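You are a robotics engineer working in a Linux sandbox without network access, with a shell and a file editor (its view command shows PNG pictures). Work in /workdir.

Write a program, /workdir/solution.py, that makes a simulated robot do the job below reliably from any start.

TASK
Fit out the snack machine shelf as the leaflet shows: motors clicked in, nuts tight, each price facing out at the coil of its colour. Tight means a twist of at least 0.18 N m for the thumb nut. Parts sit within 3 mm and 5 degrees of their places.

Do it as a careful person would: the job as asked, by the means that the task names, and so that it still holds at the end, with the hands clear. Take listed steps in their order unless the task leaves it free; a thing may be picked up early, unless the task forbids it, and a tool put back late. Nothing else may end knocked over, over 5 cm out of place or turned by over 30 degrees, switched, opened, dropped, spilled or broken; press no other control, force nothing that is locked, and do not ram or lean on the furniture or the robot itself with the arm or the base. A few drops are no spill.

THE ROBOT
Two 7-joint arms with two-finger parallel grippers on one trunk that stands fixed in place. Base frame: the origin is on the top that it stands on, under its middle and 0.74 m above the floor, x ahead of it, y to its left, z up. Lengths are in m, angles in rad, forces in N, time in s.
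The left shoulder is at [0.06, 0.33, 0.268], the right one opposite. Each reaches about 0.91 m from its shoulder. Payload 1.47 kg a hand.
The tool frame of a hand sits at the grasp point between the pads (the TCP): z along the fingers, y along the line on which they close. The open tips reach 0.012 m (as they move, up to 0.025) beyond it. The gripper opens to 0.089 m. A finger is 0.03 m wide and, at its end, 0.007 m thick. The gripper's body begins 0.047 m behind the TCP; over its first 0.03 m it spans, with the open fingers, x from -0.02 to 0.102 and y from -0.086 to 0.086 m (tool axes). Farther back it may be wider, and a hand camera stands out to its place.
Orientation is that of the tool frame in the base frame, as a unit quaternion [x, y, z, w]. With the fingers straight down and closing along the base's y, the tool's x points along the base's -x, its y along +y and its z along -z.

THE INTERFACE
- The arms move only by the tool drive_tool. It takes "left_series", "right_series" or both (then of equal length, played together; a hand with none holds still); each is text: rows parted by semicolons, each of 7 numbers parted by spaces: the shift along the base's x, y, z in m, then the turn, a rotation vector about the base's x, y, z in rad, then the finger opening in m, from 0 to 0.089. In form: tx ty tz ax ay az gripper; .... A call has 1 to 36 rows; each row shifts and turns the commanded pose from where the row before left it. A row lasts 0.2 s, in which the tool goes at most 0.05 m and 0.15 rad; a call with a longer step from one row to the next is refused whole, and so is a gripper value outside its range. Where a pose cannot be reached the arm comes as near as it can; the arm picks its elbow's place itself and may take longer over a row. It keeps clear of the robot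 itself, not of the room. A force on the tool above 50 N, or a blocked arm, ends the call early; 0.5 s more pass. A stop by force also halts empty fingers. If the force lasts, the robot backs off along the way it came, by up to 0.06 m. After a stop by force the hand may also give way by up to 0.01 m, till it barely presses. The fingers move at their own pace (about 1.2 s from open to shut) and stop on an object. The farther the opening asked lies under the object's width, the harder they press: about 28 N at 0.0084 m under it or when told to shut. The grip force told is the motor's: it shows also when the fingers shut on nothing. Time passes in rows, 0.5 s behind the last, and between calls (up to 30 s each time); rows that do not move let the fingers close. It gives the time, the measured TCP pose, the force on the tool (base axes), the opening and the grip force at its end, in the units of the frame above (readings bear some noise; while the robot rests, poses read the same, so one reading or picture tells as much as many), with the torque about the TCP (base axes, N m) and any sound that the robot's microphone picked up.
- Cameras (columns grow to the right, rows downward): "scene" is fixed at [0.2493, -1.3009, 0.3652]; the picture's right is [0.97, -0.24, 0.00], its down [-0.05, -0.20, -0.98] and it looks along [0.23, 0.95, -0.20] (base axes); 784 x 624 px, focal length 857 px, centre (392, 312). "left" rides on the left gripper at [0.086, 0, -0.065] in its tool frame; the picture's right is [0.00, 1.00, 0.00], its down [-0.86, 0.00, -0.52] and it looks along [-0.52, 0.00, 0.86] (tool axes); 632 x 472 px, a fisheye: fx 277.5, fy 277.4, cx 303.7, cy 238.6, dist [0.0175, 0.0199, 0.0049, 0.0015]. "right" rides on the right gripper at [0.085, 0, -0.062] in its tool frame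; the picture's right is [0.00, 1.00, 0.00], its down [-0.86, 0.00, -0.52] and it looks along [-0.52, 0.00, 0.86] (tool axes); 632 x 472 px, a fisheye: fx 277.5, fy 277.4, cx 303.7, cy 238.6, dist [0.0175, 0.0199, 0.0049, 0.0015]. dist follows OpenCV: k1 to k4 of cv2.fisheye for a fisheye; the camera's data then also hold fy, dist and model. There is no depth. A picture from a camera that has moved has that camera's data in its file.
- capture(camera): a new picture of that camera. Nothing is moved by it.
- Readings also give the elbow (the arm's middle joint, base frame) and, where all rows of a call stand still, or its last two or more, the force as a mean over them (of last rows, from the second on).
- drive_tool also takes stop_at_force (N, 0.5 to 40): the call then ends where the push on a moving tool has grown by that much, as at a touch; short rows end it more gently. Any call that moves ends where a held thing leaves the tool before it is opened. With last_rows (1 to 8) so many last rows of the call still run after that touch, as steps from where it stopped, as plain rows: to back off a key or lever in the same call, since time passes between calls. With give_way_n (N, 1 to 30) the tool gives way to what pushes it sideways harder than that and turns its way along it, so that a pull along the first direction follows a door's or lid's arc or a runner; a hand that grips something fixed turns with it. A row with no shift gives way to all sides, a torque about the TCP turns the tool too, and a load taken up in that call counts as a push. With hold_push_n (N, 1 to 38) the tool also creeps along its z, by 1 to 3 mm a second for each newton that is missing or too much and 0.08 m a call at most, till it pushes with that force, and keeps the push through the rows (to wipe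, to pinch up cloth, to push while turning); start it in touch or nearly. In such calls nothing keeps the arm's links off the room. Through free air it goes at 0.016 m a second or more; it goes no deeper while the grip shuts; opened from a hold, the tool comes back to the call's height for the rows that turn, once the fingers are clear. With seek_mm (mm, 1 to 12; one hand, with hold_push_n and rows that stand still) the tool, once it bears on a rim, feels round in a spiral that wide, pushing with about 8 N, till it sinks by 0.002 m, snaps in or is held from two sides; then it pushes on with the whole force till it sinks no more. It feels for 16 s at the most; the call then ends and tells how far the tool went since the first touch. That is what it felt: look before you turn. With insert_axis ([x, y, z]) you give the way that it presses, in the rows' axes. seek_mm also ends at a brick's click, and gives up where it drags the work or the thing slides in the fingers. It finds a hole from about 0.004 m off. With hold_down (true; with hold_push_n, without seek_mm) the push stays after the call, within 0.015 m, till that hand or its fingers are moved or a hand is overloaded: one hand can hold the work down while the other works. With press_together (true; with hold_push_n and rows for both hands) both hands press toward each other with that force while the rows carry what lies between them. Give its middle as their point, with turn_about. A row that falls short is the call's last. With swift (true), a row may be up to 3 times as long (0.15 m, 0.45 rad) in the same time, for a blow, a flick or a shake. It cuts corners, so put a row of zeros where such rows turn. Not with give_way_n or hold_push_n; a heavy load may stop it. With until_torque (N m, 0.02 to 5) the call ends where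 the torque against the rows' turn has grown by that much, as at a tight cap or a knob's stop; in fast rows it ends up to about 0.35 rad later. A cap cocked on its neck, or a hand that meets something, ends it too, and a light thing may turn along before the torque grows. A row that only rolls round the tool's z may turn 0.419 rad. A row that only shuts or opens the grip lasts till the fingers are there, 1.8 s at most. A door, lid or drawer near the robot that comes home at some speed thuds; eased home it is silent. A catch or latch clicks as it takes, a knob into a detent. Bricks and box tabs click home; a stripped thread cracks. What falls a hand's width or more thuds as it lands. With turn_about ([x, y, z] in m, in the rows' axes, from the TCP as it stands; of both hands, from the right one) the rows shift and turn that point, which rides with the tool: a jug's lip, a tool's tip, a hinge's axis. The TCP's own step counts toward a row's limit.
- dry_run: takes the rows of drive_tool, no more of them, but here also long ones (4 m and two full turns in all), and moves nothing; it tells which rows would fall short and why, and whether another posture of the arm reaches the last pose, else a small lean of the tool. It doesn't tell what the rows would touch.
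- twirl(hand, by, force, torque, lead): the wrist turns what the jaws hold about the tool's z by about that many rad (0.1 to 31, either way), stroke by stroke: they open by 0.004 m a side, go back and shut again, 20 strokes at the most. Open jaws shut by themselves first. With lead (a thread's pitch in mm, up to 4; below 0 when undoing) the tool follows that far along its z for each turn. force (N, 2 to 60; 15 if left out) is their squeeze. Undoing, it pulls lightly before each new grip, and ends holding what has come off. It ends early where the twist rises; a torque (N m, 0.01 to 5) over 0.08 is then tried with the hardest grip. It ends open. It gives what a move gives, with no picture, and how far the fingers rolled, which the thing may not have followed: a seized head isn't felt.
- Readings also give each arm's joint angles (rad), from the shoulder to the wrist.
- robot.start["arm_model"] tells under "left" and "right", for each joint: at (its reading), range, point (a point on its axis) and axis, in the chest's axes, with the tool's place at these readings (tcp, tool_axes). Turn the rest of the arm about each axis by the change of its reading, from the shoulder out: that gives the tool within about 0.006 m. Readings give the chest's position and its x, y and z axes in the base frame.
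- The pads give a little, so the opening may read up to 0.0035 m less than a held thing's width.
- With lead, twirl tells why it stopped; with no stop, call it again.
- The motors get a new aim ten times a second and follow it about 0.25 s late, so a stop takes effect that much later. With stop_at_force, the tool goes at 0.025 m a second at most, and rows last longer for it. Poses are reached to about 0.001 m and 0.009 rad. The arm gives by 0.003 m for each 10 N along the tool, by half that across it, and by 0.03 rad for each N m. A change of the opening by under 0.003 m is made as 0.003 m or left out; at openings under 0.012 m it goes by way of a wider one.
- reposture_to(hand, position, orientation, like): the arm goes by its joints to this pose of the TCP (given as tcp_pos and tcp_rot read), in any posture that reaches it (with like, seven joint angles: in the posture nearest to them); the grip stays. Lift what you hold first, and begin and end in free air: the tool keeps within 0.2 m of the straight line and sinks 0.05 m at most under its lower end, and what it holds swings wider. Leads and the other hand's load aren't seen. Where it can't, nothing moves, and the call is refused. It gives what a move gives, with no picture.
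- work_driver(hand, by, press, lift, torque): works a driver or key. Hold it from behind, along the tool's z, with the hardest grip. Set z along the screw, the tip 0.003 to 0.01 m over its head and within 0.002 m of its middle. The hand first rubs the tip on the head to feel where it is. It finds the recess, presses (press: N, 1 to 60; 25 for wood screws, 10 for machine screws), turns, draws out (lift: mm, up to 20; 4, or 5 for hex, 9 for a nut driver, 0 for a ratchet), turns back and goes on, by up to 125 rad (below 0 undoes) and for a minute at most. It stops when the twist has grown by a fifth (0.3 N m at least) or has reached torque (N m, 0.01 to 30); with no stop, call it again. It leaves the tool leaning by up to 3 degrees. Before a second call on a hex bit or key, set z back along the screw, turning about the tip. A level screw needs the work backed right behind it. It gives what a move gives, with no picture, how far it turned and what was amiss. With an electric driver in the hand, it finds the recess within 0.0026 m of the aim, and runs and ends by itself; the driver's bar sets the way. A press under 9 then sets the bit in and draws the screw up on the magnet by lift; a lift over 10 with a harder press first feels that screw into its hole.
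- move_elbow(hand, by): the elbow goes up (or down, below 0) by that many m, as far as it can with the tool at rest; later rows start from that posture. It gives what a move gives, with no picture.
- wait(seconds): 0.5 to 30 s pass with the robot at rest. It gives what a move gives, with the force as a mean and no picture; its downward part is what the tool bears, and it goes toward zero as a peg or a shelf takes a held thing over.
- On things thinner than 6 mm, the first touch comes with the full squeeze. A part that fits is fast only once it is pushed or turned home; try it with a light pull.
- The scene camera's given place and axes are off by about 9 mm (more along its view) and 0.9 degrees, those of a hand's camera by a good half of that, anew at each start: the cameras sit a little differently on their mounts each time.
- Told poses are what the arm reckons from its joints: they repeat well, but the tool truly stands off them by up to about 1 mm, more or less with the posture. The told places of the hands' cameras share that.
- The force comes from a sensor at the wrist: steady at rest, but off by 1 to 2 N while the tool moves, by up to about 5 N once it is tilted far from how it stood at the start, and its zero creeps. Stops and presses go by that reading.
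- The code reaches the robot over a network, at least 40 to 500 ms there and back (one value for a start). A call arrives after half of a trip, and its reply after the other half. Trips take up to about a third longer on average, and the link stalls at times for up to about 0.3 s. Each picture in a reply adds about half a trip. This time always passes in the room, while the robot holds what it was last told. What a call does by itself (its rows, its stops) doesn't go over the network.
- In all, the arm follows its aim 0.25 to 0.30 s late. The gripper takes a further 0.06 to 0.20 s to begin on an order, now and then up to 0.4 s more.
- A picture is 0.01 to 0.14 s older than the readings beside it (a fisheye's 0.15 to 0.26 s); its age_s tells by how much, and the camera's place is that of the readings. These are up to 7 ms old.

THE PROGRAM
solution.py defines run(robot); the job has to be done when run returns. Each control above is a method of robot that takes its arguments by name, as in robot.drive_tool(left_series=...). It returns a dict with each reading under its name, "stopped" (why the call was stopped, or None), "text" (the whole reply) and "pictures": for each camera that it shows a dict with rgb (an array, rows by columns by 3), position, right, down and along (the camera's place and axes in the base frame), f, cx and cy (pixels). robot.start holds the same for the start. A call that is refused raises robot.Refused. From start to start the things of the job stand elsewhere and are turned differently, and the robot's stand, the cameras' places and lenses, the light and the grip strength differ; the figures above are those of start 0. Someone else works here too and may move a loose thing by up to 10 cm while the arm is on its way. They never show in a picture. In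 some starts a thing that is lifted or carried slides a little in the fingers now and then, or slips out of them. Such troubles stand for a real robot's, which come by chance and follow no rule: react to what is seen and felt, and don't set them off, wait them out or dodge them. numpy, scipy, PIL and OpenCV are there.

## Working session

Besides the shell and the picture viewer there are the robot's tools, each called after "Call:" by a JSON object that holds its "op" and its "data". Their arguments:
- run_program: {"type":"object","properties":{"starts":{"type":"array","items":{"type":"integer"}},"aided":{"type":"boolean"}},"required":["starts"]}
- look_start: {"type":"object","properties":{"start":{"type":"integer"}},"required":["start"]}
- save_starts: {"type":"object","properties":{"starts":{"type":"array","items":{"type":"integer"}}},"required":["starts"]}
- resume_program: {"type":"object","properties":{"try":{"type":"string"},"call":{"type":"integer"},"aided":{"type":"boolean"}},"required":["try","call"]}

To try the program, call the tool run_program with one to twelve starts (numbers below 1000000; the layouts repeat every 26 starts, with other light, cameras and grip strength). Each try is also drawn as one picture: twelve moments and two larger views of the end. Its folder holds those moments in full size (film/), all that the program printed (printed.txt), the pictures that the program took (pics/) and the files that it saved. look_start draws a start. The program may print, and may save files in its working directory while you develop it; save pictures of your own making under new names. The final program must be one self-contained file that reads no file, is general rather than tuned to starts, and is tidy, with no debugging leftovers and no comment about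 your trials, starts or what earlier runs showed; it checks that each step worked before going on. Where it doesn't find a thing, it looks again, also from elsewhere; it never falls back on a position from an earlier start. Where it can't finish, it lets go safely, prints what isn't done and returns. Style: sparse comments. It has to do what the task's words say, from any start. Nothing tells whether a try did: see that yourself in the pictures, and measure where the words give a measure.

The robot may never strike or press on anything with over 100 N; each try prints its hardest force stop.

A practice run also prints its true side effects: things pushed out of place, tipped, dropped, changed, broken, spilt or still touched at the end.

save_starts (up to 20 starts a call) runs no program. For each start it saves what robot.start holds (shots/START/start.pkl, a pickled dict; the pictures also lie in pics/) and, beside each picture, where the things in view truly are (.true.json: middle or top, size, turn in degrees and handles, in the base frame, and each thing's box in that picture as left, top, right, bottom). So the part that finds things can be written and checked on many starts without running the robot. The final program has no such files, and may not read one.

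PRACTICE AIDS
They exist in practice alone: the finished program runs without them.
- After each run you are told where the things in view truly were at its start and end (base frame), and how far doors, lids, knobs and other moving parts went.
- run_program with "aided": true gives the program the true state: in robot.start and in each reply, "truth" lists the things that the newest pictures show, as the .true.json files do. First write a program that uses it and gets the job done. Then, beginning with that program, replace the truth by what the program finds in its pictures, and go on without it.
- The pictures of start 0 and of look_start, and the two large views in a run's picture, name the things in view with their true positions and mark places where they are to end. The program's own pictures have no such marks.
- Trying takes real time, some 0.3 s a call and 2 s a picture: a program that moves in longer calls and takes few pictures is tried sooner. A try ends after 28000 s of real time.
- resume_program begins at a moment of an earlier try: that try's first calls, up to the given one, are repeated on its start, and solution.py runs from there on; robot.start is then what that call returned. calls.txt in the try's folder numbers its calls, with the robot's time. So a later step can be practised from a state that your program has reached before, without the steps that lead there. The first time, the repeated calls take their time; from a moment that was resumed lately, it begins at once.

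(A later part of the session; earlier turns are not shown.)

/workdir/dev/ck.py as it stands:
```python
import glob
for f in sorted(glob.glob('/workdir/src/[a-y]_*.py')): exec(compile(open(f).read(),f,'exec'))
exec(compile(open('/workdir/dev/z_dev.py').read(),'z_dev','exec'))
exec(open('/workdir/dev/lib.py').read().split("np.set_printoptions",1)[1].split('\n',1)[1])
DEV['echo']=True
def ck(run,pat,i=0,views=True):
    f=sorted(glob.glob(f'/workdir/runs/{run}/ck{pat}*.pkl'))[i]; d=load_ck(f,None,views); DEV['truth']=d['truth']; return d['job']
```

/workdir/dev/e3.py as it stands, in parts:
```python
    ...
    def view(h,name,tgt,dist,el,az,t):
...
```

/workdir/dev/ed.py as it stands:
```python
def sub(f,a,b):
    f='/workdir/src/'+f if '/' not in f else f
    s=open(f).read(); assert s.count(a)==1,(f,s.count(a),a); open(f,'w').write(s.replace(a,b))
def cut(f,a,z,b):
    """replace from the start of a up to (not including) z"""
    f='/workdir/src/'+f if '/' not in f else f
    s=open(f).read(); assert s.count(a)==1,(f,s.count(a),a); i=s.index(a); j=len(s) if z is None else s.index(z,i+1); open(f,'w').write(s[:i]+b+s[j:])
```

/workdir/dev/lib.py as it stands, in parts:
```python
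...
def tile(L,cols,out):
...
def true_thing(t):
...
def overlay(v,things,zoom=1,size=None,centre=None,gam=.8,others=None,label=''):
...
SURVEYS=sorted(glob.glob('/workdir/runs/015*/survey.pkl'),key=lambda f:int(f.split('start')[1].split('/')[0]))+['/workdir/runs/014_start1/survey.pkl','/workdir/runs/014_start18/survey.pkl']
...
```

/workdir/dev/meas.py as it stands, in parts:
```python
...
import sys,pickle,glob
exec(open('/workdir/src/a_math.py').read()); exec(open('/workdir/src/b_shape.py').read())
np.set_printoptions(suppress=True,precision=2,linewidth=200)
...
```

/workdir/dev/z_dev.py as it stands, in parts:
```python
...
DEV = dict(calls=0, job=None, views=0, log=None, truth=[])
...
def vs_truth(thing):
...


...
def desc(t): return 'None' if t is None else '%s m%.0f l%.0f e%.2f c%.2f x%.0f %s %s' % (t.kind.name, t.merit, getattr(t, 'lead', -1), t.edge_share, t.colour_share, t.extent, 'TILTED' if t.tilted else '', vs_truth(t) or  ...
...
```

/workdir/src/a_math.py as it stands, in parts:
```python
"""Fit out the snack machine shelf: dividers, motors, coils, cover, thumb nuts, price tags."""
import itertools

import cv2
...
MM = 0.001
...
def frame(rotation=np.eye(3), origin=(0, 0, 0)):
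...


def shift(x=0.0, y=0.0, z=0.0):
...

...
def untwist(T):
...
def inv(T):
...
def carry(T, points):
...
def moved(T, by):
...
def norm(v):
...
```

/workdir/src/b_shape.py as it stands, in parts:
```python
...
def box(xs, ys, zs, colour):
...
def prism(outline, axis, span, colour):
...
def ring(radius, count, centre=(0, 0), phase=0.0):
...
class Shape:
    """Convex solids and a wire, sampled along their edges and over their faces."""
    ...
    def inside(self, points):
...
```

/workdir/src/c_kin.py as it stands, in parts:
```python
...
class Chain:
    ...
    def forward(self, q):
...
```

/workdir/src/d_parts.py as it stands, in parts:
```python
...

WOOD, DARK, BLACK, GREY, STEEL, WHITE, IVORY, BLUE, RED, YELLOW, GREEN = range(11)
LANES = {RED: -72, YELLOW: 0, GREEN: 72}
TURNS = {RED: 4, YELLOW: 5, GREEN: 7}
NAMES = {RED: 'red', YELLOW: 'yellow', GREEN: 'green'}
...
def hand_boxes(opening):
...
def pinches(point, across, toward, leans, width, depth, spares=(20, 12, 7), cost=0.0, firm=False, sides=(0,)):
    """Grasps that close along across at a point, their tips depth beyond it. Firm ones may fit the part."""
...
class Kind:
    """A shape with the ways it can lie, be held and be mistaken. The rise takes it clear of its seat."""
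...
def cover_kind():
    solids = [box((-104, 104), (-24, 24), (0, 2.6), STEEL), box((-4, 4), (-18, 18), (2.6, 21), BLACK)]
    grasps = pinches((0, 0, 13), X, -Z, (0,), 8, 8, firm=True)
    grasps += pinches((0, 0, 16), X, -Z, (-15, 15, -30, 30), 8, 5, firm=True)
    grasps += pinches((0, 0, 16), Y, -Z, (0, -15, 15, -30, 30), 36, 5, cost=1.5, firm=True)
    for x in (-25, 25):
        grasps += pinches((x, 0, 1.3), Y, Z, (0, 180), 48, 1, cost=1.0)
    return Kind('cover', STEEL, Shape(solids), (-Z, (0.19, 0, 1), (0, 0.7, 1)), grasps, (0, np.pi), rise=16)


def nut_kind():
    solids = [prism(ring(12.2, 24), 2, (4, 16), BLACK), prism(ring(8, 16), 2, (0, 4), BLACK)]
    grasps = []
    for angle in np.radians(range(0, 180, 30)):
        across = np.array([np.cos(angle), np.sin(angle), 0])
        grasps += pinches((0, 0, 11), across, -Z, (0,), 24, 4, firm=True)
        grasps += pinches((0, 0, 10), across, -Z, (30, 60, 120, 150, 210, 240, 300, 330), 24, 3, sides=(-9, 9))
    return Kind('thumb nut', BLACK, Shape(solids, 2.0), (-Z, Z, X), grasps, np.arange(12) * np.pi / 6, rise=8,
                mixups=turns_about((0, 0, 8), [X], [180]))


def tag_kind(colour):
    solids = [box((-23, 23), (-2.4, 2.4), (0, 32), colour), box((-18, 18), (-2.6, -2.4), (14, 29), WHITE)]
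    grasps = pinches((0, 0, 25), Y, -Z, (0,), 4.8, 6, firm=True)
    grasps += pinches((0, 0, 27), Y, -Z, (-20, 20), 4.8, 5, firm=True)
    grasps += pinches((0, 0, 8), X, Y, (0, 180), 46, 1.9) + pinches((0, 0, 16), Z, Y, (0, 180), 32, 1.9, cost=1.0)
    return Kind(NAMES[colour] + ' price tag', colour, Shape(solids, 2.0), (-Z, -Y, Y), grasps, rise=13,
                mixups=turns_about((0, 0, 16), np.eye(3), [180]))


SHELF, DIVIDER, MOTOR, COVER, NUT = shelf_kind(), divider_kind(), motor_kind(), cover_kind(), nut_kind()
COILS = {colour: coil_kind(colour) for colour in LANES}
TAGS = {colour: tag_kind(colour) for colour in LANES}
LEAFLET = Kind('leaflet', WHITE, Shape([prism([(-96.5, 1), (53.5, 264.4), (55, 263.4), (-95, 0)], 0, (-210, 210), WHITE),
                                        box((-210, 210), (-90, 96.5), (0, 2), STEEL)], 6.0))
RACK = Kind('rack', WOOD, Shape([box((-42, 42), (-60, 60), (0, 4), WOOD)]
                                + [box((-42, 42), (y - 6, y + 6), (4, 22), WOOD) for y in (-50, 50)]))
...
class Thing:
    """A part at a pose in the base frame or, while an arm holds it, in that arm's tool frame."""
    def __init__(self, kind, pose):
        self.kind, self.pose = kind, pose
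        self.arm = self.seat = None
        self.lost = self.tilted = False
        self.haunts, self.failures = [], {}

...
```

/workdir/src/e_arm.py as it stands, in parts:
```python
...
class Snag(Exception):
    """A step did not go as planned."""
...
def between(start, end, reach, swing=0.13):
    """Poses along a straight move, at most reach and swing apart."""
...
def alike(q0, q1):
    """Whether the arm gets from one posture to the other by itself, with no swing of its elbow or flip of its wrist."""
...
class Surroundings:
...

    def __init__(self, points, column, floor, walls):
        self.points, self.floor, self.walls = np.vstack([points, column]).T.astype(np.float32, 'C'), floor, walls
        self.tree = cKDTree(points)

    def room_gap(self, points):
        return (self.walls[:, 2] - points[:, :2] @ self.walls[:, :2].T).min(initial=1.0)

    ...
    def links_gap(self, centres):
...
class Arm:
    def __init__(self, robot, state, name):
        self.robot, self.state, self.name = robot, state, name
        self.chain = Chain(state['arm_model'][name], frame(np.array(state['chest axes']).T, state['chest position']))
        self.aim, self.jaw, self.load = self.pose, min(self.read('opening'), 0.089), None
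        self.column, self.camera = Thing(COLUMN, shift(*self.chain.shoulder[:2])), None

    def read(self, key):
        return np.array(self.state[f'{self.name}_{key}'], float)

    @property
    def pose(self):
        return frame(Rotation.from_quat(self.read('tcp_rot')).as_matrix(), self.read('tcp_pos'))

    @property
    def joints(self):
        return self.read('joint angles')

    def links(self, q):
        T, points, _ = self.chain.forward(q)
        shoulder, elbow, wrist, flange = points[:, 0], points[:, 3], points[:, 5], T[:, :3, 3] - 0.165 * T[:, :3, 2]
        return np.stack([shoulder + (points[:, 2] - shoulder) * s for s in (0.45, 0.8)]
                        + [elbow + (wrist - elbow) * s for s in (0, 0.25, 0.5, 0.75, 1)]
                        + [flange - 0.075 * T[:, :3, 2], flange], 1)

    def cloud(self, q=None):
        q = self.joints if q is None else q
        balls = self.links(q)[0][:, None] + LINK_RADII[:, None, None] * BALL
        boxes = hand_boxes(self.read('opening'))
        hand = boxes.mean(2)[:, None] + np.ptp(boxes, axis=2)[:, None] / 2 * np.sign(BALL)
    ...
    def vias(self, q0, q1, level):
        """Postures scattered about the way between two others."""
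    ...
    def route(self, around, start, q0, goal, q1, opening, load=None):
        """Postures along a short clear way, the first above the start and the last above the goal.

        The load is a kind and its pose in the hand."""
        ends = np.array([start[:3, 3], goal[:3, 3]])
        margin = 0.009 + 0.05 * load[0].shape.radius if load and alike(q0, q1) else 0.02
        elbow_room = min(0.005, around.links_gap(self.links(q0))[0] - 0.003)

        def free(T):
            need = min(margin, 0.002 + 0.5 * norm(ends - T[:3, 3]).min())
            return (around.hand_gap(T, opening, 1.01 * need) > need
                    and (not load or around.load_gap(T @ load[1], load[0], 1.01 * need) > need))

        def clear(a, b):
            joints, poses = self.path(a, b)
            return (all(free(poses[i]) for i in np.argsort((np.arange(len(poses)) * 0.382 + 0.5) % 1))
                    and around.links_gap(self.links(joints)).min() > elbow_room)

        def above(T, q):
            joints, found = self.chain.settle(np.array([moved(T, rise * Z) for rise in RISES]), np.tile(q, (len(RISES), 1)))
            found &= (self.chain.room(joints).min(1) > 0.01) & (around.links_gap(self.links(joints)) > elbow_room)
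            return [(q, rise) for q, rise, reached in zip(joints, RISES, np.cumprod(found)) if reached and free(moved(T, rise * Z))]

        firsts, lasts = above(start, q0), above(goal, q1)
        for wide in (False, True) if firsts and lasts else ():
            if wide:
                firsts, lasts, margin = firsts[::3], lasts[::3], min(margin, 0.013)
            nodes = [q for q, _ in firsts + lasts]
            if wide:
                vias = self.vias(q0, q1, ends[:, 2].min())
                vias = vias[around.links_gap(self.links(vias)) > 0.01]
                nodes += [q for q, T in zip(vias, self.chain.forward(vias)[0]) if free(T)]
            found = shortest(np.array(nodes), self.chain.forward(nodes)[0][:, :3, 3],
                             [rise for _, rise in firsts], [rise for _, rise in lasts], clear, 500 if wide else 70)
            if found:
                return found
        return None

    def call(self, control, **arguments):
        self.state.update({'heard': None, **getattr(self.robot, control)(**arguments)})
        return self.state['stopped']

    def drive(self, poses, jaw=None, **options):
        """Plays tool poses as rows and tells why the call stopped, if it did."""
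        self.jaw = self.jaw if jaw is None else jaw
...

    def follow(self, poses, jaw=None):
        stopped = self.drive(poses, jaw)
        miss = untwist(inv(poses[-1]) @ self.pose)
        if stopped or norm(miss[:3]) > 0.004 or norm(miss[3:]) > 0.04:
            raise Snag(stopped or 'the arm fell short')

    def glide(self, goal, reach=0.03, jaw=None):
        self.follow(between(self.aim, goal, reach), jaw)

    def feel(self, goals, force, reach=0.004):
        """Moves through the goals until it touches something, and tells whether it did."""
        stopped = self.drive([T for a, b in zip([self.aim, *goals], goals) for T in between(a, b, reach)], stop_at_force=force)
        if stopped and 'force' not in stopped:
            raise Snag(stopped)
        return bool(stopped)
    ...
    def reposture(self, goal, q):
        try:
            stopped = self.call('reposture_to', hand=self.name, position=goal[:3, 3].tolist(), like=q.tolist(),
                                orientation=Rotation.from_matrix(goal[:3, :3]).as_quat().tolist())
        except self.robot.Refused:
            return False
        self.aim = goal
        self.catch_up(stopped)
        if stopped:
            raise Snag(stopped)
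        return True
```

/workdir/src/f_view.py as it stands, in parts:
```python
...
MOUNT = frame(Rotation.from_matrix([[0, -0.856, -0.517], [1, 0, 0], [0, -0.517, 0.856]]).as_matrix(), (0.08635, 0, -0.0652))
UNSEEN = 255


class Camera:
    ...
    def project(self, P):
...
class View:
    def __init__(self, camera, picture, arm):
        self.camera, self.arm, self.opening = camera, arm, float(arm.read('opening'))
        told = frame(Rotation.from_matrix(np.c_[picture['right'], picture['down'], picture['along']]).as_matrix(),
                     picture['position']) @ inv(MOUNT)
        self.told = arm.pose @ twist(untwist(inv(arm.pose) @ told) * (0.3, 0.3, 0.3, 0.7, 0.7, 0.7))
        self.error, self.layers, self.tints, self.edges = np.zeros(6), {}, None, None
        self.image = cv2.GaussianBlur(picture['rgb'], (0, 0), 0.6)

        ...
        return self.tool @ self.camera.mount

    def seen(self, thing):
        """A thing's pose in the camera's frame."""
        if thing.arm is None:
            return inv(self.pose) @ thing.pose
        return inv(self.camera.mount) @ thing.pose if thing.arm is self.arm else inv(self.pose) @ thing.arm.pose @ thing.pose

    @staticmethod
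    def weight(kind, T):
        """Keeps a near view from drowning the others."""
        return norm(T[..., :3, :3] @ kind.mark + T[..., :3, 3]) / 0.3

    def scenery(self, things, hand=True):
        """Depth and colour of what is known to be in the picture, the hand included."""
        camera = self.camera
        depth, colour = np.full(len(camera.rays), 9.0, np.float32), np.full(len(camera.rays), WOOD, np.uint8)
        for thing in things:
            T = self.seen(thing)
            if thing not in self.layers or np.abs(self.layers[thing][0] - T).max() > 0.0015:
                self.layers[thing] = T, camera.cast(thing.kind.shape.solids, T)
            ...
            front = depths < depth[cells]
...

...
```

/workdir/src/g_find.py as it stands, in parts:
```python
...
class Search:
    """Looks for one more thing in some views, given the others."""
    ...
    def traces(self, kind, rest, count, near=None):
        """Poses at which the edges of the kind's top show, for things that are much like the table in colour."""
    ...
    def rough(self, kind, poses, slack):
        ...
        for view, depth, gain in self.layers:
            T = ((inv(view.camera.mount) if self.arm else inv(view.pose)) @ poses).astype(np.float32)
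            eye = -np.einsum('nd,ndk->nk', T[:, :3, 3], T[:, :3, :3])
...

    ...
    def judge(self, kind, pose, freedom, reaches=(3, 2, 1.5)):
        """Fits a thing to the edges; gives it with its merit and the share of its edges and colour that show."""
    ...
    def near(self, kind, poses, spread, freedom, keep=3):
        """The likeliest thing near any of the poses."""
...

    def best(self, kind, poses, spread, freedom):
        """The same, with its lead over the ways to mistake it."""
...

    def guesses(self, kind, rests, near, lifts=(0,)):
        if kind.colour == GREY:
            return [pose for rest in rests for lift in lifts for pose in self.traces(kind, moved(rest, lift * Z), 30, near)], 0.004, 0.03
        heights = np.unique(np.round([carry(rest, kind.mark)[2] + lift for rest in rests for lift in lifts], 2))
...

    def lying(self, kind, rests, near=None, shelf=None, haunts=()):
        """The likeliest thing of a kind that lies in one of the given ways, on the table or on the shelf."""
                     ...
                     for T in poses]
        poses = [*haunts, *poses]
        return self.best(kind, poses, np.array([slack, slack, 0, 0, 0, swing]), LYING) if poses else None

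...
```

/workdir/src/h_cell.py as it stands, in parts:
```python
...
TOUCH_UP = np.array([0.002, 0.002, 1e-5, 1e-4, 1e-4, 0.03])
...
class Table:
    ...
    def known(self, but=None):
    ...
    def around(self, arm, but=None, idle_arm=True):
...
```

```bash
cd /workdir && grep -H "refit.*\(tag\|cover\|divider\)" runs/01[67]_start*/log.txt | sed 's/runs.//;s/.log.txt//;s/ t[0-9]* c[0-9]*//;s/price //' | cut -c1-140
```

```text
016_start20:76 refit True divider [-0.0, -0.0, 0.4] [-2.4  0.1  0. ] ERR [-1.0, -1.0, 0.0] yaw0 tilt 0/0
016_start20:96 refit True divider [0.0, -0.0, 0.0] [ 0.   0.5 -0. ] ERR [1.0, 0.0, -0.0] yaw-0 tilt 0/0
017_start2:63 refit True divider [-0.0, 0.0, 0.0] [0.1 0.6 0. ] ERR [1.0, 0.0, -0.0] yaw-0 tilt 0/0
017_start2:112 refit True divider [-0.0, 0.0, 0.1] [0.2 0.6 0. ] ERR [1.0, -0.0, -0.0] yaw-0 tilt 0/0
017_start2:132 refit True divider [0.0, -0.0, -0.0] [-0.1 -0.3 -0. ] ERR [-0.0, 1.0, -0.0] yaw-0 tilt 0/0
017_start20:78 refit True divider [-0.0, -0.0, 0.0] [-0.3  0.4 -0. ] ERR [1.0, -1.0, -0.0] yaw-0 tilt 0/0
017_start20:113 refit True divider [-0.0, -0.0, 0.4] [ 0.7 -0.2 -0. ] ERR [1.0, -1.0, -0.0] yaw0 tilt 0/0
017_start20:169 refit True divider [-0.0, 0.0, 0.2] [ 0.1  0.3 -0. ] ERR [-2.0, 0.0, -0.0] yaw0 tilt 0/0
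017_start3:69 refit True divider [-0.0, -0.0, -0.1] [-0.1  0.2  0. ] ERR [1.0, 0.0, 0.0] yaw-1 tilt 0/0
017_start3:126 refit True divider [-0.0, -0.0, -0.1] [-0.3  0.4 -0. ] ERR [0.0, -0.0, -0.0] yaw0 tilt 0/0
017_start3:151 refit True divider [-0.0, -0.0, 0.0] [-0.1  0.1 -0. ] ERR [0.0, 1.0, 0.0] yaw-0 tilt 0/0
017_start3:380 refit True cover [0.0, -0.0, 0.2] [ 0.6  0.2 -0. ] ERR [-0.0, 0.0, -1.0] yaw180 tilt 0/0
017_start3:460 refit True red tag [0.0, -0.0, 0.2] [-0.3 -0.2  0. ] ERR [-0.0, -0.0, -0.0] yaw0 tilt 0/0
017_start3:480 refit True yellow tag [0.0, -0.0, 0.2] [-0.7 -0.4  0. ] ERR [-1.0, -1.0, -0.0] yaw-0 tilt 0/0
017_start3:500 refit True green tag [-0.0, 0.0, -0.0] [ 0.  0. -0.] ERR [0.0, 0.0, -0.0] yaw1 tilt 0/0
017_start5:77 refit True divider [-0.0, -0.0, 0.2] [-0.3  0.3  0. ] ERR [1.0, 0.0, 0.0] yaw-0 tilt 0/0
017_start5:97 refit True divider [0.0, 0.0, 0.2] [ 0.1 -0.1  0. ] ERR [0.0, 0.0, 0.0] yaw-0 tilt 0/0
017_start5:315 refit True cover [-0.0, -0.0, -0.1] [-0.4 -0.  -0. ] ERR [-1.0, -0.0, -1.0] yaw-0 tilt 0/0
017_start5:388 refit True red tag [0.0, -0.0, -1.5] [ 0.3 -0.6  0. ] ERR [1.0, -1.0, 0.0] yaw-2 tilt 0/0
017_start5:408 refit True yellow tag [0.0, -0.0, -2.6] [-4.1  4.3  0. ] ERR [-2.0, 2.0, 0.0] yaw-1 tilt 0/0
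017_start5:411 refit True yellow tag [0.0, -0.0, -0.0] [-0.3 -0.2  0. ] ERR [-2.0, 2.0, 0.0] yaw-1 tilt 0/0
017_start5:438 refit True green tag [0.0, -0.0, -0.2] [-0.4 -0.3 -0. ] ERR [1.0, -1.0, -0.0] yaw2 tilt 0/0
017_start6:77 refit True divider [-0.0, -0.0, -0.1] [-0.5  0.6 -0. ] ERR [0.0, 1.0, -0.0] yaw-1 tilt 0/0
017_start6:107 refit True divider [0.0, -0.0, 0.0] [ 0.3 -0.5 -0. ] ERR [1.0, 0.0, 0.0] yaw-0 tilt 0/0
017_start6:351 refit True cover [0.0, 0.0, -0.1] [-0.4  0.7 -0. ] ERR [-1.0, 1.0, -1.0] yaw179 tilt 0/0
017_start6:364 refit True cover [0.0, -0.0, 0.0] [ 0.7 -1.4 -0. ] ERR [-5.0, 4.0, -1.0] yaw180 tilt 0/0
```

```bash
cd /workdir && cat > dev/t11.py <<'E'
exec(open('/workdir/dev/ck.py').read())
job=ck('017_start5','0408_snap'); tb=job.table; e=job.errand; t=e.thing; v=tb.views[-1]
print(vs_truth(t)); S=Search([v],tb.known(t),tb.sides)
for dx in range(-9,10,2):
    f=S.judge(t.kind,t.pose@shift(dx*MM),np.array([4e-4,4e-4,1e-5,1e-4,1e-4,.006]))
    print(dx,desc(f),np.round((inv(t.pose)@f.pose)[:3,3]*1000,1))
print([ (u['name'],u['centre'],u['foot_top_z'],u['tilt']) for u in DEV['truth'] if 'tag' in u['name'] or 'holder' in u['name']])
tile([overlay(v,[t],5,(500,400),t.middle,others=tb.known()),overlay(v,[],5,(500,400),t.middle)],2,'v/a.png')
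E
OMP_NUM_THREADS=1 python3 dev/t11.py
```

```text
ERR [2.0, -3.0, -0.0] yaw2 tilt 0/0
-9 yellow price tag m124 l-1 e0.64 c0.69 x178  ERR [-4.0, 4.0, -0.0] yaw1 tilt 0/0 [-9.  -0.7 -0. ]
-7 yellow price tag m131 l-1 e0.65 c0.76 x179  ERR [-2.0, 3.0, -0.0] yaw1 tilt 0/0 [-7.  -0.7 -0. ]
-5 yellow price tag m136 l-1 e0.65 c0.80 x177  ERR [-1.0, 1.0, -0.0] yaw1 tilt 0/0 [-5.  -0.7 -0. ]
-3 yellow price tag m139 l-1 e0.65 c0.81 x179  ERR [-0.0, -1.0, -0.0] yaw1 tilt 0/0 [-3.1 -0.7  0. ]
-1 yellow price tag m127 l-1 e0.61 c0.76 x179  ERR [1.0, -2.0, -0.0] yaw1 tilt 0/0 [-1.  -0.7 -0. ]
1 yellow price tag m120 l-1 e0.61 c0.68 x179  ERR [2.0, -4.0, -0.0] yaw1 tilt 0/0 [ 1.  -0.7 -0. ]
3 yellow price tag m108 l-1 e0.58 c0.56 x186  ERR [4.0, -5.0, -0.0] yaw2 tilt 0/0 [ 3.  -0.8 -0. ]
5 yellow price tag m103 l-1 e0.57 c0.52 x186  ERR [5.0, -7.0, -0.0] yaw2 tilt 0/0 [ 5.  -0.8 -0. ]
7 yellow price tag m89 l-1 e0.53 c0.46 x186  ERR [6.0, -9.0, -0.0] yaw2 tilt 0/0 [ 7.  -0.8  0. ]
9 yellow price tag m79 l-1 e0.51 c0.38 x186  ERR [7.0, -10.0, -0.0] yaw2 tilt 0/0 [ 9.  -0.8 -0. ]
[('red price tag', [0.487, -0.413, 0.033], [0.017, 0.049], 0), ('red price tag', [0.285, -0.19, 0.04], [0.024, 0.056], 0), ('red price tag', [0.286, -0.19, 0.026], [0.01, 0.042], 0), ('yellow price tag', [0.398, -0.478, 0.021], [0.005, 0.037], 0), ('green price tag', [0.443, -0.446, 0.021], [0.005, 0.037], 0), ('price tag holder', [0.442, -0.446, 0.008], [0.0, 0.015], 0)]
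```

View /workdir/v/a.png

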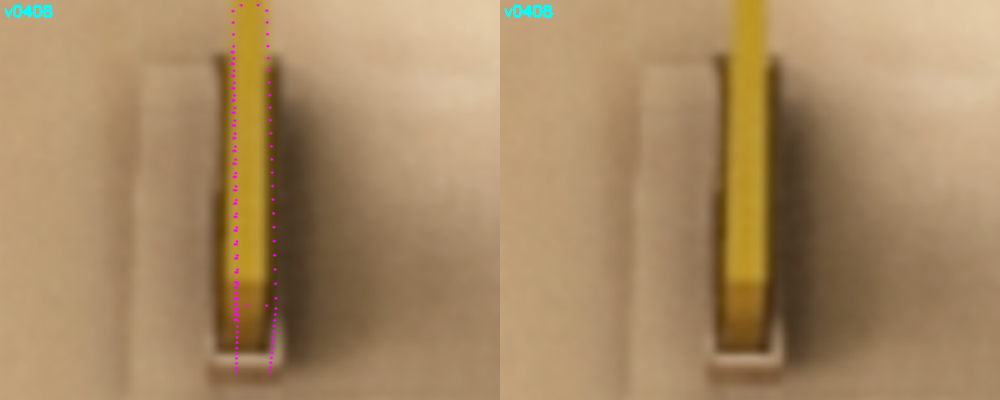

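```bash
cd /workdir && cat > dev/t11.py <<'E'
exec(open('/workdir/dev/ck.py').read())
L=[]
job=ck('017_start6','0364_snap'); tb=job.table; e=job.errand; t=e.thing; v=tb.views[-1]
print(vs_truth(t)); S=Search([v],tb.known(t),tb.sides)
for dx in range(-9,10,2):
    f=S.judge(t.kind,t.pose@shift(dx*MM),np.array([4e-4,4e-4,1e-5,1e-4,1e-4,.006]))
    print(dx,desc(f),np.round((inv(t.pose)@f.pose)[:3,3]*1000,1))
t.pose=S.near(t.kind,[t.pose],TOUCH_UP,TOUCH_UP).pose
g=np.dstack(np.meshgrid(np.arange(-.115,.115,.00025),np.arange(-.035,.035,.00025),.0026))
px=v.camera.project(carry(v.seen(t),g)).astype(np.float32)
im=cv2.remap(v.image[...,::-1],px,None,cv2.INTER_CUBIC)
for s in(-36,36): cv2.circle(im,(460+4*s,140),16,(255,0,255),1)
cv2.imwrite('v/a.png',im)
E
OMP_NUM_THREADS=1 python3 dev/t11.py
```

```text
ERR [-6.0, 5.0, -1.0] yaw180 tilt 0/0
-9 cover m1441 l-1 e0.60 c0.82 x537  ERR [0.0, -1.0, -1.0] yaw180 tilt 0/0 [-8.2  0.6 -0. ]
-7 cover m1497 l-1 e0.66 c0.84 x537  ERR [-0.0, -0.0, -1.0] yaw180 tilt 0/0 [-7.6  0.6 -0. ]
-5 cover m1456 l-1 e0.60 c0.83 x537  ERR [-2.0, 1.0, -0.0] yaw180 tilt 0/0 [-5.6  0.6  0. ]
-3 cover m1347 l-1 e0.49 c0.79 x538  ERR [-4.0, 3.0, -1.0] yaw180 tilt 0/0 [-3.   0.6 -0. ]
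-1 cover m1260 l-1 e0.46 c0.74 x539  ERR [-5.0, 4.0, -1.0] yaw180 tilt 0/0 [-1.   0.6 -0. ]
1 cover m1232 l-1 e0.51 c0.70 x540  ERR [-7.0, 6.0, -1.0] yaw180 tilt 0/0 [ 1.3  0.6 -0. ]
3 cover m1160 l-1 e0.44 c0.67 x540  ERR [-8.0, 7.0, -1.0] yaw180 tilt 0/0 [ 3.   0.6 -0. ]
5 cover m1088 l-1 e0.43 c0.63 x541  ERR [-10.0, 8.0, -1.0] yaw180 tilt 0/0 [ 5.   0.6 -0. ]
7 cover m1023 l-1 e0.42 c0.59 x541  ERR [-11.0, 10.0, -1.0] yaw180 tilt 0/0 [ 7.   0.6 -0. ]
9 cover m991 l-1 e0.47 c0.55 x542  ERR [-13.0, 11.0, -1.0] yaw180 tilt 0/0 [ 9.3  0.6 -0. ]
```

View /workdir/v/a.png

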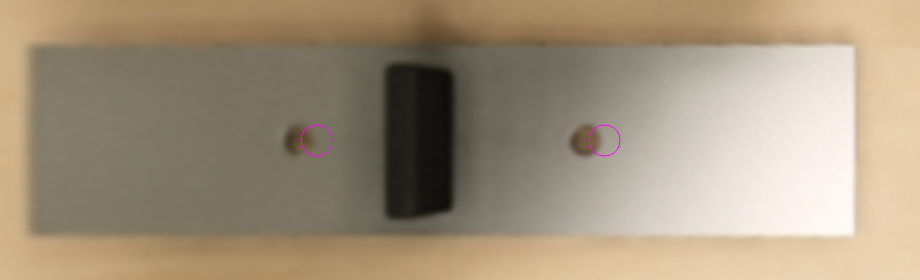

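```bash
cd /workdir && for f in runs/017_start*/log.txt; do awk -v f=$f '/ATTEMPT/{k=$6" "$7} / \. drive/{prev=$0} /lower short/{ if ($6>2.3 && !(k ~ /motor/ && $6<4)) { n=split(prev,a," F "); print substr(f,10,7), $1, k, $6, $8,$9,$10,$11,$12,$13, "F", substr(a[2],1,22)} }' $f; done; echo; for f in runs/017_start*/log.txt; do awk '/ATTEMPT/{k=$6$7} /lower short/{ s=s" "substr(k,1,3)":"$6 } END{print s}' $f; done
```

```text
start2/ 74 divider  4.1 [0.6, 0.8, 4.2] r[0.3, 0.0, 0.0] F [-0.2, 0.9, -0.2] op 4
start2/ 80 divider  4.1 [0.4, 0.4, 4.2] r[0.3, 0.0, 0.0] F [0.8, 0.6, 1.3] op 4.0
start2/ 88 divider  3.8 [0.3, 0.4, 4.1] r[0.7, 0.2, 0.0] F [0.9, -0.5, 0.4] op 4.
start2/ 96 divider  3.6 [0.2, 0.4, 3.9] r[0.2, 0.4, 0.0] F [-0.6, 0.3, 1.0] op 4.
start2/ 143 divider  29.0 [0.4, -0.7, 29.2] r[-0.1, 0.2, 0.2] F [-1.8, 0.7, 0.2] op 4.
start2/ 149 divider  30.1 [0.1, 0.2, 30.2] r[0.1, 0.4, 0.2] F [-0.9, 0.8, 1.3] op 4.
start2/ 157 divider  27.5 [1.0, -1.0, 27.4] r[0.4, 0.1, -0.4] F [-2.2, 0.4, 1.4] op 4.
start2/ 165 divider  10.4 [0.2, -1.5, 10.5] r[-0.3, 0.2, 0.1] F [-1.5, 0.1, -0.8] op 4
start20 89 divider  2.9 [-0.2, 0.5, 3.1] r[0.1, 0.0, -0.0] F [0.1, -0.1, 0.7] op 4.
start20 95 divider  10.3 [1.1, -0.2, 10.4] r[-0.2, -0.0, -0.2] F [-0.1, 0.2, -0.7] op 4
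start20 103 divider  5.1 [0.4, -0.4, 5.3] r[-0.5, 0.1, -0.0] F [0.1, 0.1, -0.4] op 4.
start20 124 divider  15.2 [0.6, 2.7, 15.4] r[0.2, -0.1, 0.0] F [0.1, 0.5, 1.0] op 4.0
start20 130 divider  27.8 [-0.6, 0.5, 27.8] r[-0.1, -0.1, -0.0] F [0.1, 0.0, -0.2] op 4.
start20 137 divider  12.5 [0.3, 1.4, 12.6] r[0.5, -0.1, 0.4] F [0.5, 0.2, 0.9] op 4.0
start20 145 divider  12.0 [0.5, 0.0, 12.0] r[0.2, -0.1, 0.1] F [0.1, 0.1, -0.1] op 4.
start20 219 motor  8.3 [-0.2, -0.1, 8.2] r[-0.1, -0.2, 0.2] F [-0.7, -0.8, 1.4] op 2
start20 225 motor  8.3 [-0.4, 0.5, 8.2] r[0.3, 0.3, 0.1] F [-0.9, -1.1, 1.6] op 2
start3/ 80 divider  25.4 [0.2, 0.2, 25.6] r[-0.5, 0.2, -0.4] F [-1.0, 0.1, 0.1] op 4.
start3/ 86 divider  21.9 [-0.3, 1.4, 21.9] r[-0.5, 0.1, 0.1] F [-0.8, 0.6, 0.0] op 4.
start3/ 93 divider  17.9 [-0.4, 0.0, 18.0] r[-0.5, -0.2, 0.1] F [0.2, -0.3, 0.2] op 4.
start3/ 162 divider  23.5 [1.2, -0.7, 23.6] r[-0.3, -0.4, -0.0] F [-0.4, 1.0, -0.3] op 4
start3/ 326 red coil 17.9 [-1.1, 0.0, 18.0] r[0.2, 0.0, 0.4] F [-1.6, 1.0, -0.4] op 4
start3/ 332 red coil 17.3 [-0.7, -0.5, 17.0] r[-0.2, 0.0, 0.2] F [-1.6, 0.9, -0.3] op 4
start3/ 391 cover  5.4 [0.4, 0.9, 5.6] r[-0.2, 0.0, 179.9] F [-0.7, -0.3, 1.9] op 7
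start3/ 397 cover  5.6 [-0.2, 0.7, 5.7] r[-0.3, 0.2, -180.0] F [-0.5, 0.0, 1.7] op 7.
start5/ 370 thumb nut 3.0 [0.0, 0.8, 2.9] r[-0.1, -0.1, 120.0] F [0.0, -0.9, 1.4] op 25
start5/ 422 yellow price 7.9 [-1.3, 0.9, 8.0] r[0.1, 0.0, -0.2] F [0.3, -0.5, 0.3] op 4.
start5/ 428 yellow price 8.0 [-1.2, 0.6, 8.1] r[-0.0, 0.1, -0.2] F [-0.1, -0.2, 0.7] op 4
start6/ 88 divider  20.1 [-0.2, 0.1, 20.0] r[-0.4, -0.2, -0.2] F [-0.3, 0.1, -0.3] op 4
start6/ 94 divider  19.8 [0.0, 0.6, 19.8] r[0.2, 0.1, -0.2] F [-0.5, 0.3, -0.5] op 4
start6/ 160 motor  6.8 [0.0, 0.0, 6.6] r[0.0, 0.1, 0.1] F [0.1, -1.0, -1.3] op 2
start6/ 210 motor  7.2 [-0.1, -0.4, 7.2] r[-0.1, 0.3, 0.0] F [-0.9, -0.9, -0.7] op 
start6/ 286 red coil 17.1 [-1.0, -0.6, 17.0] r[-0.0, 0.1, 0.3] F [1.1, 0.2, 0.4] op 4.1
start6/ 336 green coil 5.2 [0.2, -0.5, 5.2] r[0.1, 0.1, 0.2] F [-0.3, 0.9, -0.7] op 4
start6/ 375 cover  14.1 [-0.2, -0.2, 13.9] r[-0.1, 0.3, 0.0] F [-0.7, -0.2, 1.0] op 3
start6/ 381 cover  13.8 [-0.1, -0.6, 13.6] r[-0.1, 0.3, -0.1] F [-0.4, -0.1, 0.6] op 3


 div:4.1 div:4.1 div:3.8 div:3.6 div:-0.2 div:29.0 div:30.1 div:27.5 div:10.4
 div:2.9 div:10.3 div:5.1 div:15.2 div:27.8 div:12.5 div:12.0 div:0.2 mot:8.3 mot:8.3
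 div:25.4 div:21.9 div:17.9 div:0.1 div:23.5 div:0.1 mot:1.2 mot:1.5 mot:1.7 red:17.9 red:17.3 yel:0.4 gre:1.2 cov:5.4 cov:5.6 cov:0.8 thu:2.2 thu:0.1 red:0.5 yel:0.7 gre:0.4
 div:-0.4 div:0.0 mot:1.7 mot:1.4 mot:1.3 red:-0.5 yel:-0.3 gre:0.1 cov:0.3 thu:-0.4 thu:3.0 thu:0.1 red:0.5 yel:7.9 yel:8.0 gre:0.4
 div:20.1 div:19.8 div:-0.2 mot:6.8 mot:1.5 mot:7.2 mot:1.6 mot:1.5 red:17.1 red:-0.1 yel:-0.0 gre:5.2 gre:-0.4 cov:14.1 cov:13.8 thu:0.3 thu:0.7
```

```bash
cd /workdir && cp -r src /tmp/src_017 && cat > /tmp/e1.py <<'E'
exec(open('/workdir/dev/ed.py').read())
sub('a_math.py','import itertools\n','import functools\nimport itertools\n')
# ---- parts
sub('d_parts.py',"GREEN = range(11)\n","GREEN = range(11)\nUNSEEN = 255\n")
sub('f_view.py',"UNSEEN = 255\n","")
sub('d_parts.py',"""box((-4, 4), (-18, 18), (2.6, 21), BLACK)]
""","""box((-4, 4), (-18, 18), (2.6, 21), BLACK)]
    solids += [prism(ring(3.9, 8, (x, 0)), 2, (2.6, 2.8), STEEL) for x in (-36, 36)]
""")
sub('d_parts.py',"pinches((0, 0, 11), across, -Z, (0,), 24, 4, firm=True)","pinches((0, 0, 10), across, -Z, (0,), 24, 5, firm=True)")
sub('d_parts.py',"box((-210, 210), (-90, 96.5), (0, 2), STEEL)","box((-210, 210), (-90, 96.5), (-3, 2), STEEL)")
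sub('d_parts.py',"""    return Kind(NAMES[colour] + ' price tag'""","""    for y in (-0.9, 0.9):
        grasps += pinches((0, y, 23), X, -Z, (-45, 45), 46, 0, cost=0.5, sides=(-14, 14))
    return Kind(NAMES[colour] + ' price tag'""")
sub('d_parts.py',"""SHELF, DIVIDER, MOTOR, COVER, NUT =""","""@functools.lru_cache(12)
def hand_kind(millimetres):
    return Kind('hand', UNSEEN, Shape([box(*b, UNSEEN) for b in hand_boxes(millimetres * MM) / MM], 6.0))


SHELF, DIVIDER, MOTOR, COVER, NUT =""")
sub('d_parts.py',"""RACK = Kind('rack',""","""LEAFLET.rests = [np.eye(4)]
THIN = (DIVIDER, *TAGS.values())
RACK = Kind('rack',""")
sub('d_parts.py',"self.lost = self.tilted = False","self.lost = self.tilted = self.checked = False")
cut('d_parts.py',"    @property\n    def middle(self):",None,'''    @property
    def middle(self):
        return carry(self.pose, self.kind.shape.middle)

    @property
    def placed(self):
        return self.pose if self.arm is None else self.arm.pose @ self.pose

    @property
    def cloud(self):
        return carry(self.placed, self.kind.shape.cloud)
''')
# ---- arm
sub('e_arm.py',"RISES = ","BERTH = 0.175, 0.21  # the least and the safe distance of a wrist from the other arm's column and upper arm\nRISES = ")
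cut('e_arm.py',"    def __init__(self, points, column, floor, walls):","    def room_gap",'''    def __init__(self, points, column, floor, walls, posts):
        self.points, self.floor, self.walls = np.vstack([points, column]).T.astype(np.float32, 'C'), floor, walls
        self.tree, self.posts = cKDTree(points), posts

    def berth(self, centres):
        wrist = np.concatenate([centres[:, 6:], 2 * centres[:, 8:] - centres[:, 7:8]], 1)
        return norm(wrist[:, :, None] - self.posts).min((1, 2))

''')
sub('e_arm.py',"""    def links(self, q):""","""    @property
    def hand(self):
        return Thing(hand_kind(int(round(self.read('opening') / MM))), self.pose)

    def posts(self, q=None):
        \"\"\"Points along the column and, given a posture, the upper arm.\"\"\"
        column = np.linspace(self.chain.shoulder * (1, 1, 0), self.chain.shoulder, 8)
        return column if q is None else np.vstack([column, np.linspace(column[-1], self.chain.forward(q)[1][0, 3], 8)])

    def links(self, q):""")
sub('e_arm.py',"margin = 0.009 + 0.05 * load[0].shape.radius if load and alike(q0, q1) else 0.02","margin = 0.016 + 0.05 * load[0].shape.radius if load and alike(q0, q1) else 0.022")
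sub('e_arm.py',"""        elbow_room = min(0.005, around.links_gap(self.links(q0))[0] - 0.003)
""","""        elbow_room = min(0.005, around.links_gap(self.links(q0))[0] - 0.003)
        berth = min(BERTH[1], around.berth(self.links([q0, q1])).min() - 0.006)

        def roomy(joints):
            centres = self.links(joints)
            return (around.links_gap(centres) > elbow_room) & (around.berth(centres) > berth)
""")
sub('e_arm.py',"""            return (all(free(poses[i]) for i in np.argsort((np.arange(len(poses)) * 0.382 + 0.5) % 1))
                    and around.links_gap(self.links(joints)).min() > elbow_room)""","""            return all(free(poses[i]) for i in np.argsort((np.arange(len(poses)) * 0.382 + 0.5) % 1)) and roomy(joints).all()""")
sub('e_arm.py',"& (around.links_gap(self.links(joints)) > elbow_room)\n","& roomy(joints)\n")
sub('e_arm.py',"vias = vias[around.links_gap(self.links(vias)) > 0.01]","vias = vias[roomy(vias)]")
sub('e_arm.py',"min(margin, 0.013)","min(margin, 0.016)")
sub('e_arm.py',"""        self.state.update({'heard': None, **getattr(self.robot, control)(**arguments)})
""","""        try:
            self.state.update({'heard': None, **getattr(self.robot, control)(**arguments)})
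        except self.robot.Refused as refusal:
            raise Refusal(refusal) from None
""")
sub('e_arm.py',"""

BALL =""","""

class Refusal(Snag):
    \"\"\"The robot would not do it, and nothing moved.\"\"\"


BALL =""")
sub('e_arm.py',"        except self.robot.Refused:\n            return False","        except Refusal:\n            return False")
cut('e_arm.py',"    def follow(self","    def glide",'''    def follow(self, poses, jaw=None):
        for _ in range(2):
            stopped = self.drive(poses, jaw)
            miss = untwist(inv(poses[-1]) @ self.pose)
            if stopped:
                raise Snag(stopped)
            if norm(miss[:3]) < 0.004 and norm(miss[3:]) < 0.04:
                return
            if norm(miss[:3]) > 0.012:
                break
            poses = between(self.aim, poses[-1], 0.005)
        raise Snag('the arm fell short')

''')
# ---- view
sub('f_view.py',"""    def __init__(self, camera, picture, arm):
        self.camera, self.arm, self.opening = camera, arm, float(arm.read('opening'))""","""    def __init__(self, camera, picture, arm, other_hand):
        self.camera, self.arm, self.opening, self.other_hand = camera, arm, float(arm.read('opening')), other_hand""")
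sub('f_view.py',"inv(self.camera.mount) @ thing.pose if thing.arm is self.arm else inv(self.pose) @ thing.arm.pose @ thing.pose","inv(self.camera.mount) @ thing.pose if thing.arm is self.arm else inv(self.pose) @ thing.placed")
cut('f_view.py',"    def seen(self, thing):","    @staticmethod\n    def weight",'''    def origin(self, holder):
        """The base frame, or the tool frame of a holding arm, in the camera's frame."""
        if holder is self.arm:
            return inv(self.camera.mount)
        return inv(self.pose) if holder is None else inv(self.pose) @ holder.pose

    def seen(self, thing):
        return self.origin(thing.arm) @ thing.pose

''')
sub('f_view.py',"        for thing in things:\n            T = self.seen(thing)","        for thing in [*things, self.other_hand]:\n            T = self.seen(thing)")
sub('f_view.py','the hand included."""','the hands included."""')
# ---- find
sub('g_find.py',"T = ((inv(view.camera.mount) if self.arm else inv(view.pose)) @ poses).astype(np.float32)","T = (view.origin(self.arm) @ poses).astype(np.float32)")
sub('g_find.py',"""    def best(self, kind""","""    def slide(self, thing, axis, span, freedom):
        \"\"\"Settles a thing along an axis on which its long edges tell nothing.\"\"\"
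        kind, steps = thing.kind, np.arange(span[0], span[1] + 0.1, 1.5) * MM
        trials = [self.judge(kind, moved(thing.pose, step * axis), freedom, (2, 1.5)) for step in steps]
        merits = np.array([t.merit for t in trials])
        weights = np.exp((merits - merits.max()) / (2 + 0.015 * abs(merits.max())))
        best = trials[merits.argmax()]
        along = np.array([(t.middle - best.middle) @ axis for t in trials])
        return self.judge(kind, moved(best.pose, np.average(along, weights=weights * (np.abs(along) < 4 * MM)) * axis), freedom, (2, 1.5))

    def buried(self, kind, pose):
        points = carry(pose, kind.shape.patches[::5])
        return any(t.kind.shape.inside(carry(inv(t.placed), points)).mean() > 0.2 for t in self.others)

    def best(self, kind""")
sub('g_find.py',"""            return [pose for rest in rests for lift in lifts for pose in self.traces(kind, moved(rest, lift * Z), 30, near)], 0.004, 0.03""",
"""            poses = [pose for rest in rests for lift in lifts for pose in self.traces(kind, moved(rest, lift * Z), 30, near)]
            return [pose for pose in poses if not self.buried(kind, pose)], 0.004, 0.03""")
sub('g_find.py',"def lying(self, kind, rests, near=None, shelf=None, haunts=()):","def lying(self, kind, rests, near=None, shelf=None):")
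sub('g_find.py',"        poses = [*haunts, *poses]\n","")
E
python3 /tmp/e1.py; cat > dev/t11.py <<'E'
exec(open('/workdir/dev/ck.py').read())
for f in SURVEYS:
    sides=pickle.load(open(f.replace('survey','sides'),'rb')); D=pickle.load(open(f,'rb'))
    lf=[true_thing(t) for t in D['truth'] if t['name']=='leaflet'][0]
    b=min((s for s in sides if s[0]>.5),key=lambda s:s[2]); print(f.split('/')[-2],b.round(2),round(b[:2]@lf.pose[:2,1],2),[s.round(2) for s in sides if s[0]>.3 and s is not b and abs(s[1]-b[1])>.1])
E
OMP_NUM_THREADS=1 python3 dev/t11.py
```

```text
015_start0 [0.71 0.71 0.58] 1.0 [array([ 0.71, -0.71,  1.1 ])]
015_start2 [1.   0.   0.79] 1.0 []
015_start3 [0.71 0.71 0.58] 1.0 [array([ 0.71, -0.71,  1.1 ])]
015_start4 [0.71 0.71 0.58] 1.0 [array([ 0.71, -0.71,  1.05])]
015_start5 [0.71 0.71 0.59] 1.0 [array([ 0.71, -0.71,  1.1 ])]
015_start6 [0.71 0.71 0.59] 1.0 [array([ 0.71, -0.71,  1.1 ])]
015_start7 [0.71 0.71 0.58] 1.0 [array([ 0.71, -0.71,  1.  ])]
015_start8 [1.   0.   0.79] 1.0 []
015_start9 [1.   0.   0.79] 1.0 []
015_start10 [1.   0.   0.79] 1.0 []
015_start11 [0.71 0.71 0.58] 1.0 [array([ 0.71, -0.71,  1.1 ])]
015_start12 [0.71 0.71 0.6 ] 1.0 [array([ 0.71, -0.71,  1.  ])]
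014_start1 [1.   0.   0.79] 1.0 []
014_start18 [0.71 0.71 0.59] 1.0 [array([ 0.71, -0.71,  1.  ])]
```

```bash
cd /workdir && grep -h "inspect" runs/017_start*/log.txt | cut -d' ' -f5- | sed 's/ l-1//;s/ERR.*off/off/' | sort | cut -c1-110
```

```text
cover m1115 e0.78 c0.54 x535  off [-0.7  0.2  0.3] [-0.3, -0.5, 0.5]
cover m1217 e0.74 c0.63 x537  off [-0.9  0.2  0.2] [-0.0, -0.0, 0.1]
cover m1217 e0.77 c0.61 x544  off [-0.4  0.   0.2] [0.1, 0.3, -0.1]
divider m122 e0.91 c-0.58 x308  off [0.2 0.1 0.1] [-0.0, 0.1, 0.0]
divider m129 e0.87 c-0.53 x322  off [-9.  -1.7 -0.8] [-0.0, -0.7, 0.1]
divider m175 e0.88 c0.00 x289  off [-0.   0.   0.1] [0.0, -0.1, 0.1]
divider m179 e0.72 c0.31 x307  off [ 0.3 -0.1  0. ] [0.0, 0.1, -0.0]
divider m188 e0.79 c0.22 x306  off [-0.   0.   0.1] [0.1, -0.0, 0.1]
divider m199 e0.80 c0.22 x324  off [ 0.2 -2.6  4.4] [-0.6, 0.2, 0.2]
divider m238 e0.93 c0.14 x337  off [-0.2  0.1  0.1] [-0.0, -0.2, -0.1]
divider m77 e0.86 c-0.71 x260  off [-0.1  0.  -0. ] [0.1, 0.1, -0.1]
divider m86 e0.87 c-0.55 x286  off [ 0.   0.1 -0.1] [0.0, -0.0, -0.2]
green coil m420 e0.55 c0.75 x1048  off [ 0.3  0.8 -0.1] [0.0, 0.0, 0.2]
green coil m444 e0.63 c0.67 x941  off [ 3.6 -0.6  0.3] [-0.7, 1.8, 1.3]
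green coil m516 e0.66 c0.74 x956  off [ 1.  -0.3  0.4] [-0.2, -0.1, 0.1]
green price tag m125 e0.62 c0.79 x135  off [-0.   0.1  0.1] [-0.0, 0.1, 0.2]
green price tag m134 e0.62 c0.80 x178  off [-0.1 -0.6  0. ] [0.2, -0.0, 0.1]
motor m340 e0.61 c0.50 x370  off [-0.3  0.2  0.5] [-0.2, -0.4, 0.1]
motor m360 e0.60 c0.53 x403  off [-0.4  0.3  0.2] [-0.2, -0.2, -0.1]
motor m365 e0.70 c0.50 x368  off [0.2 0.3 0.3] [-0.0, -0.0, 0.2]
motor m367 e0.55 c0.52 x421  off [-0.4  0.2  0.4] [-0.3, -0.2, -0.1]
motor m379 e0.70 c0.57 x351  off [-0.2  0.2  0.3] [-0.2, -0.1, -0.2]
motor m390 e0.61 c0.55 x404  off [0.2 0.3 0.5] [-0.2, 0.3, 0.2]
motor m394 e0.65 c0.55 x403  off [-0.5  0.3  0.3] [-0.1, -0.1, -0.3]
motor m398 e0.71 c0.57 x360  off [0.2 0.2 0.5] [0.1, 0.0, 0.3]
motor m400 e0.70 c0.59 x356  off [-0.1  0.2  0.5] [-0.0, -0.1, -0.1]
motor m430 e0.66 c0.60 x419  off [2.3 0.2 0.4] [0.0, -0.8, -0.6]
red coil m367 e0.64 c0.85 x603  off [-0.  -0.8  0. ] [-0.0, -0.0, -0.1]
red coil m419 e0.62 c0.84 x691  off [-0.8 -0.1 -0.1] [-0.1, -0.0, -0.4]
red price tag m121 e0.73 c0.72 x136  off [0.1 0.1 0. ] [-0.0, 0.1, 0.2]
red price tag m127 e0.62 c0.75 x178  off [-0.2 -0.4  0.1] [0.1, -0.1, 0.2]
thumb nut m204 e0.61 c0.83 x100  off [-0.   0.1 -0.1] [-0.0, -0.0, 0.0]
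thumb nut m206 e0.54 c0.82 x100  off [ 0.3 -0.3  0.1] [-1.0, 0.2, 1.4]
thumb nut m211 e0.65 c0.82 x101  off [-0.1  0.5 -0.2] [-0.0, 0.0, -0.0]
thumb nut m214 e0.62 c0.80 x101  off [-0.   0.6 -0.3] [-0.0, -0.0, 0.0]
thumb nut m214 e0.68 c0.81 x101  off [ 0.6 -0.3 -0.8] [1.5, 0.4, -4.5]
yellow coil m405 e0.65 c0.82 x733  off [0.8 0.4 0. ] [0.1, -0.0, 0.4]
yellow coil m447 e0.69 c0.78 x730  off [-0.4  0.2  0. ] [0.1, 0.0, -0.5]
yellow coil m460 e0.70 c0.73 x727  off [ 0.7 -0.7  0.2] [-0.1, -0.1, 0.1]
yellow price tag m138 e0.64 c0.80 x179  off [ 0.1 -0.5  0.1] [0.2, -0.0, 0.0]
yellow price tag m142 e0.69 c0.78 x178  off [ 0.  -0.4 -0. ] [0.2, 0.0, -0.0]
```

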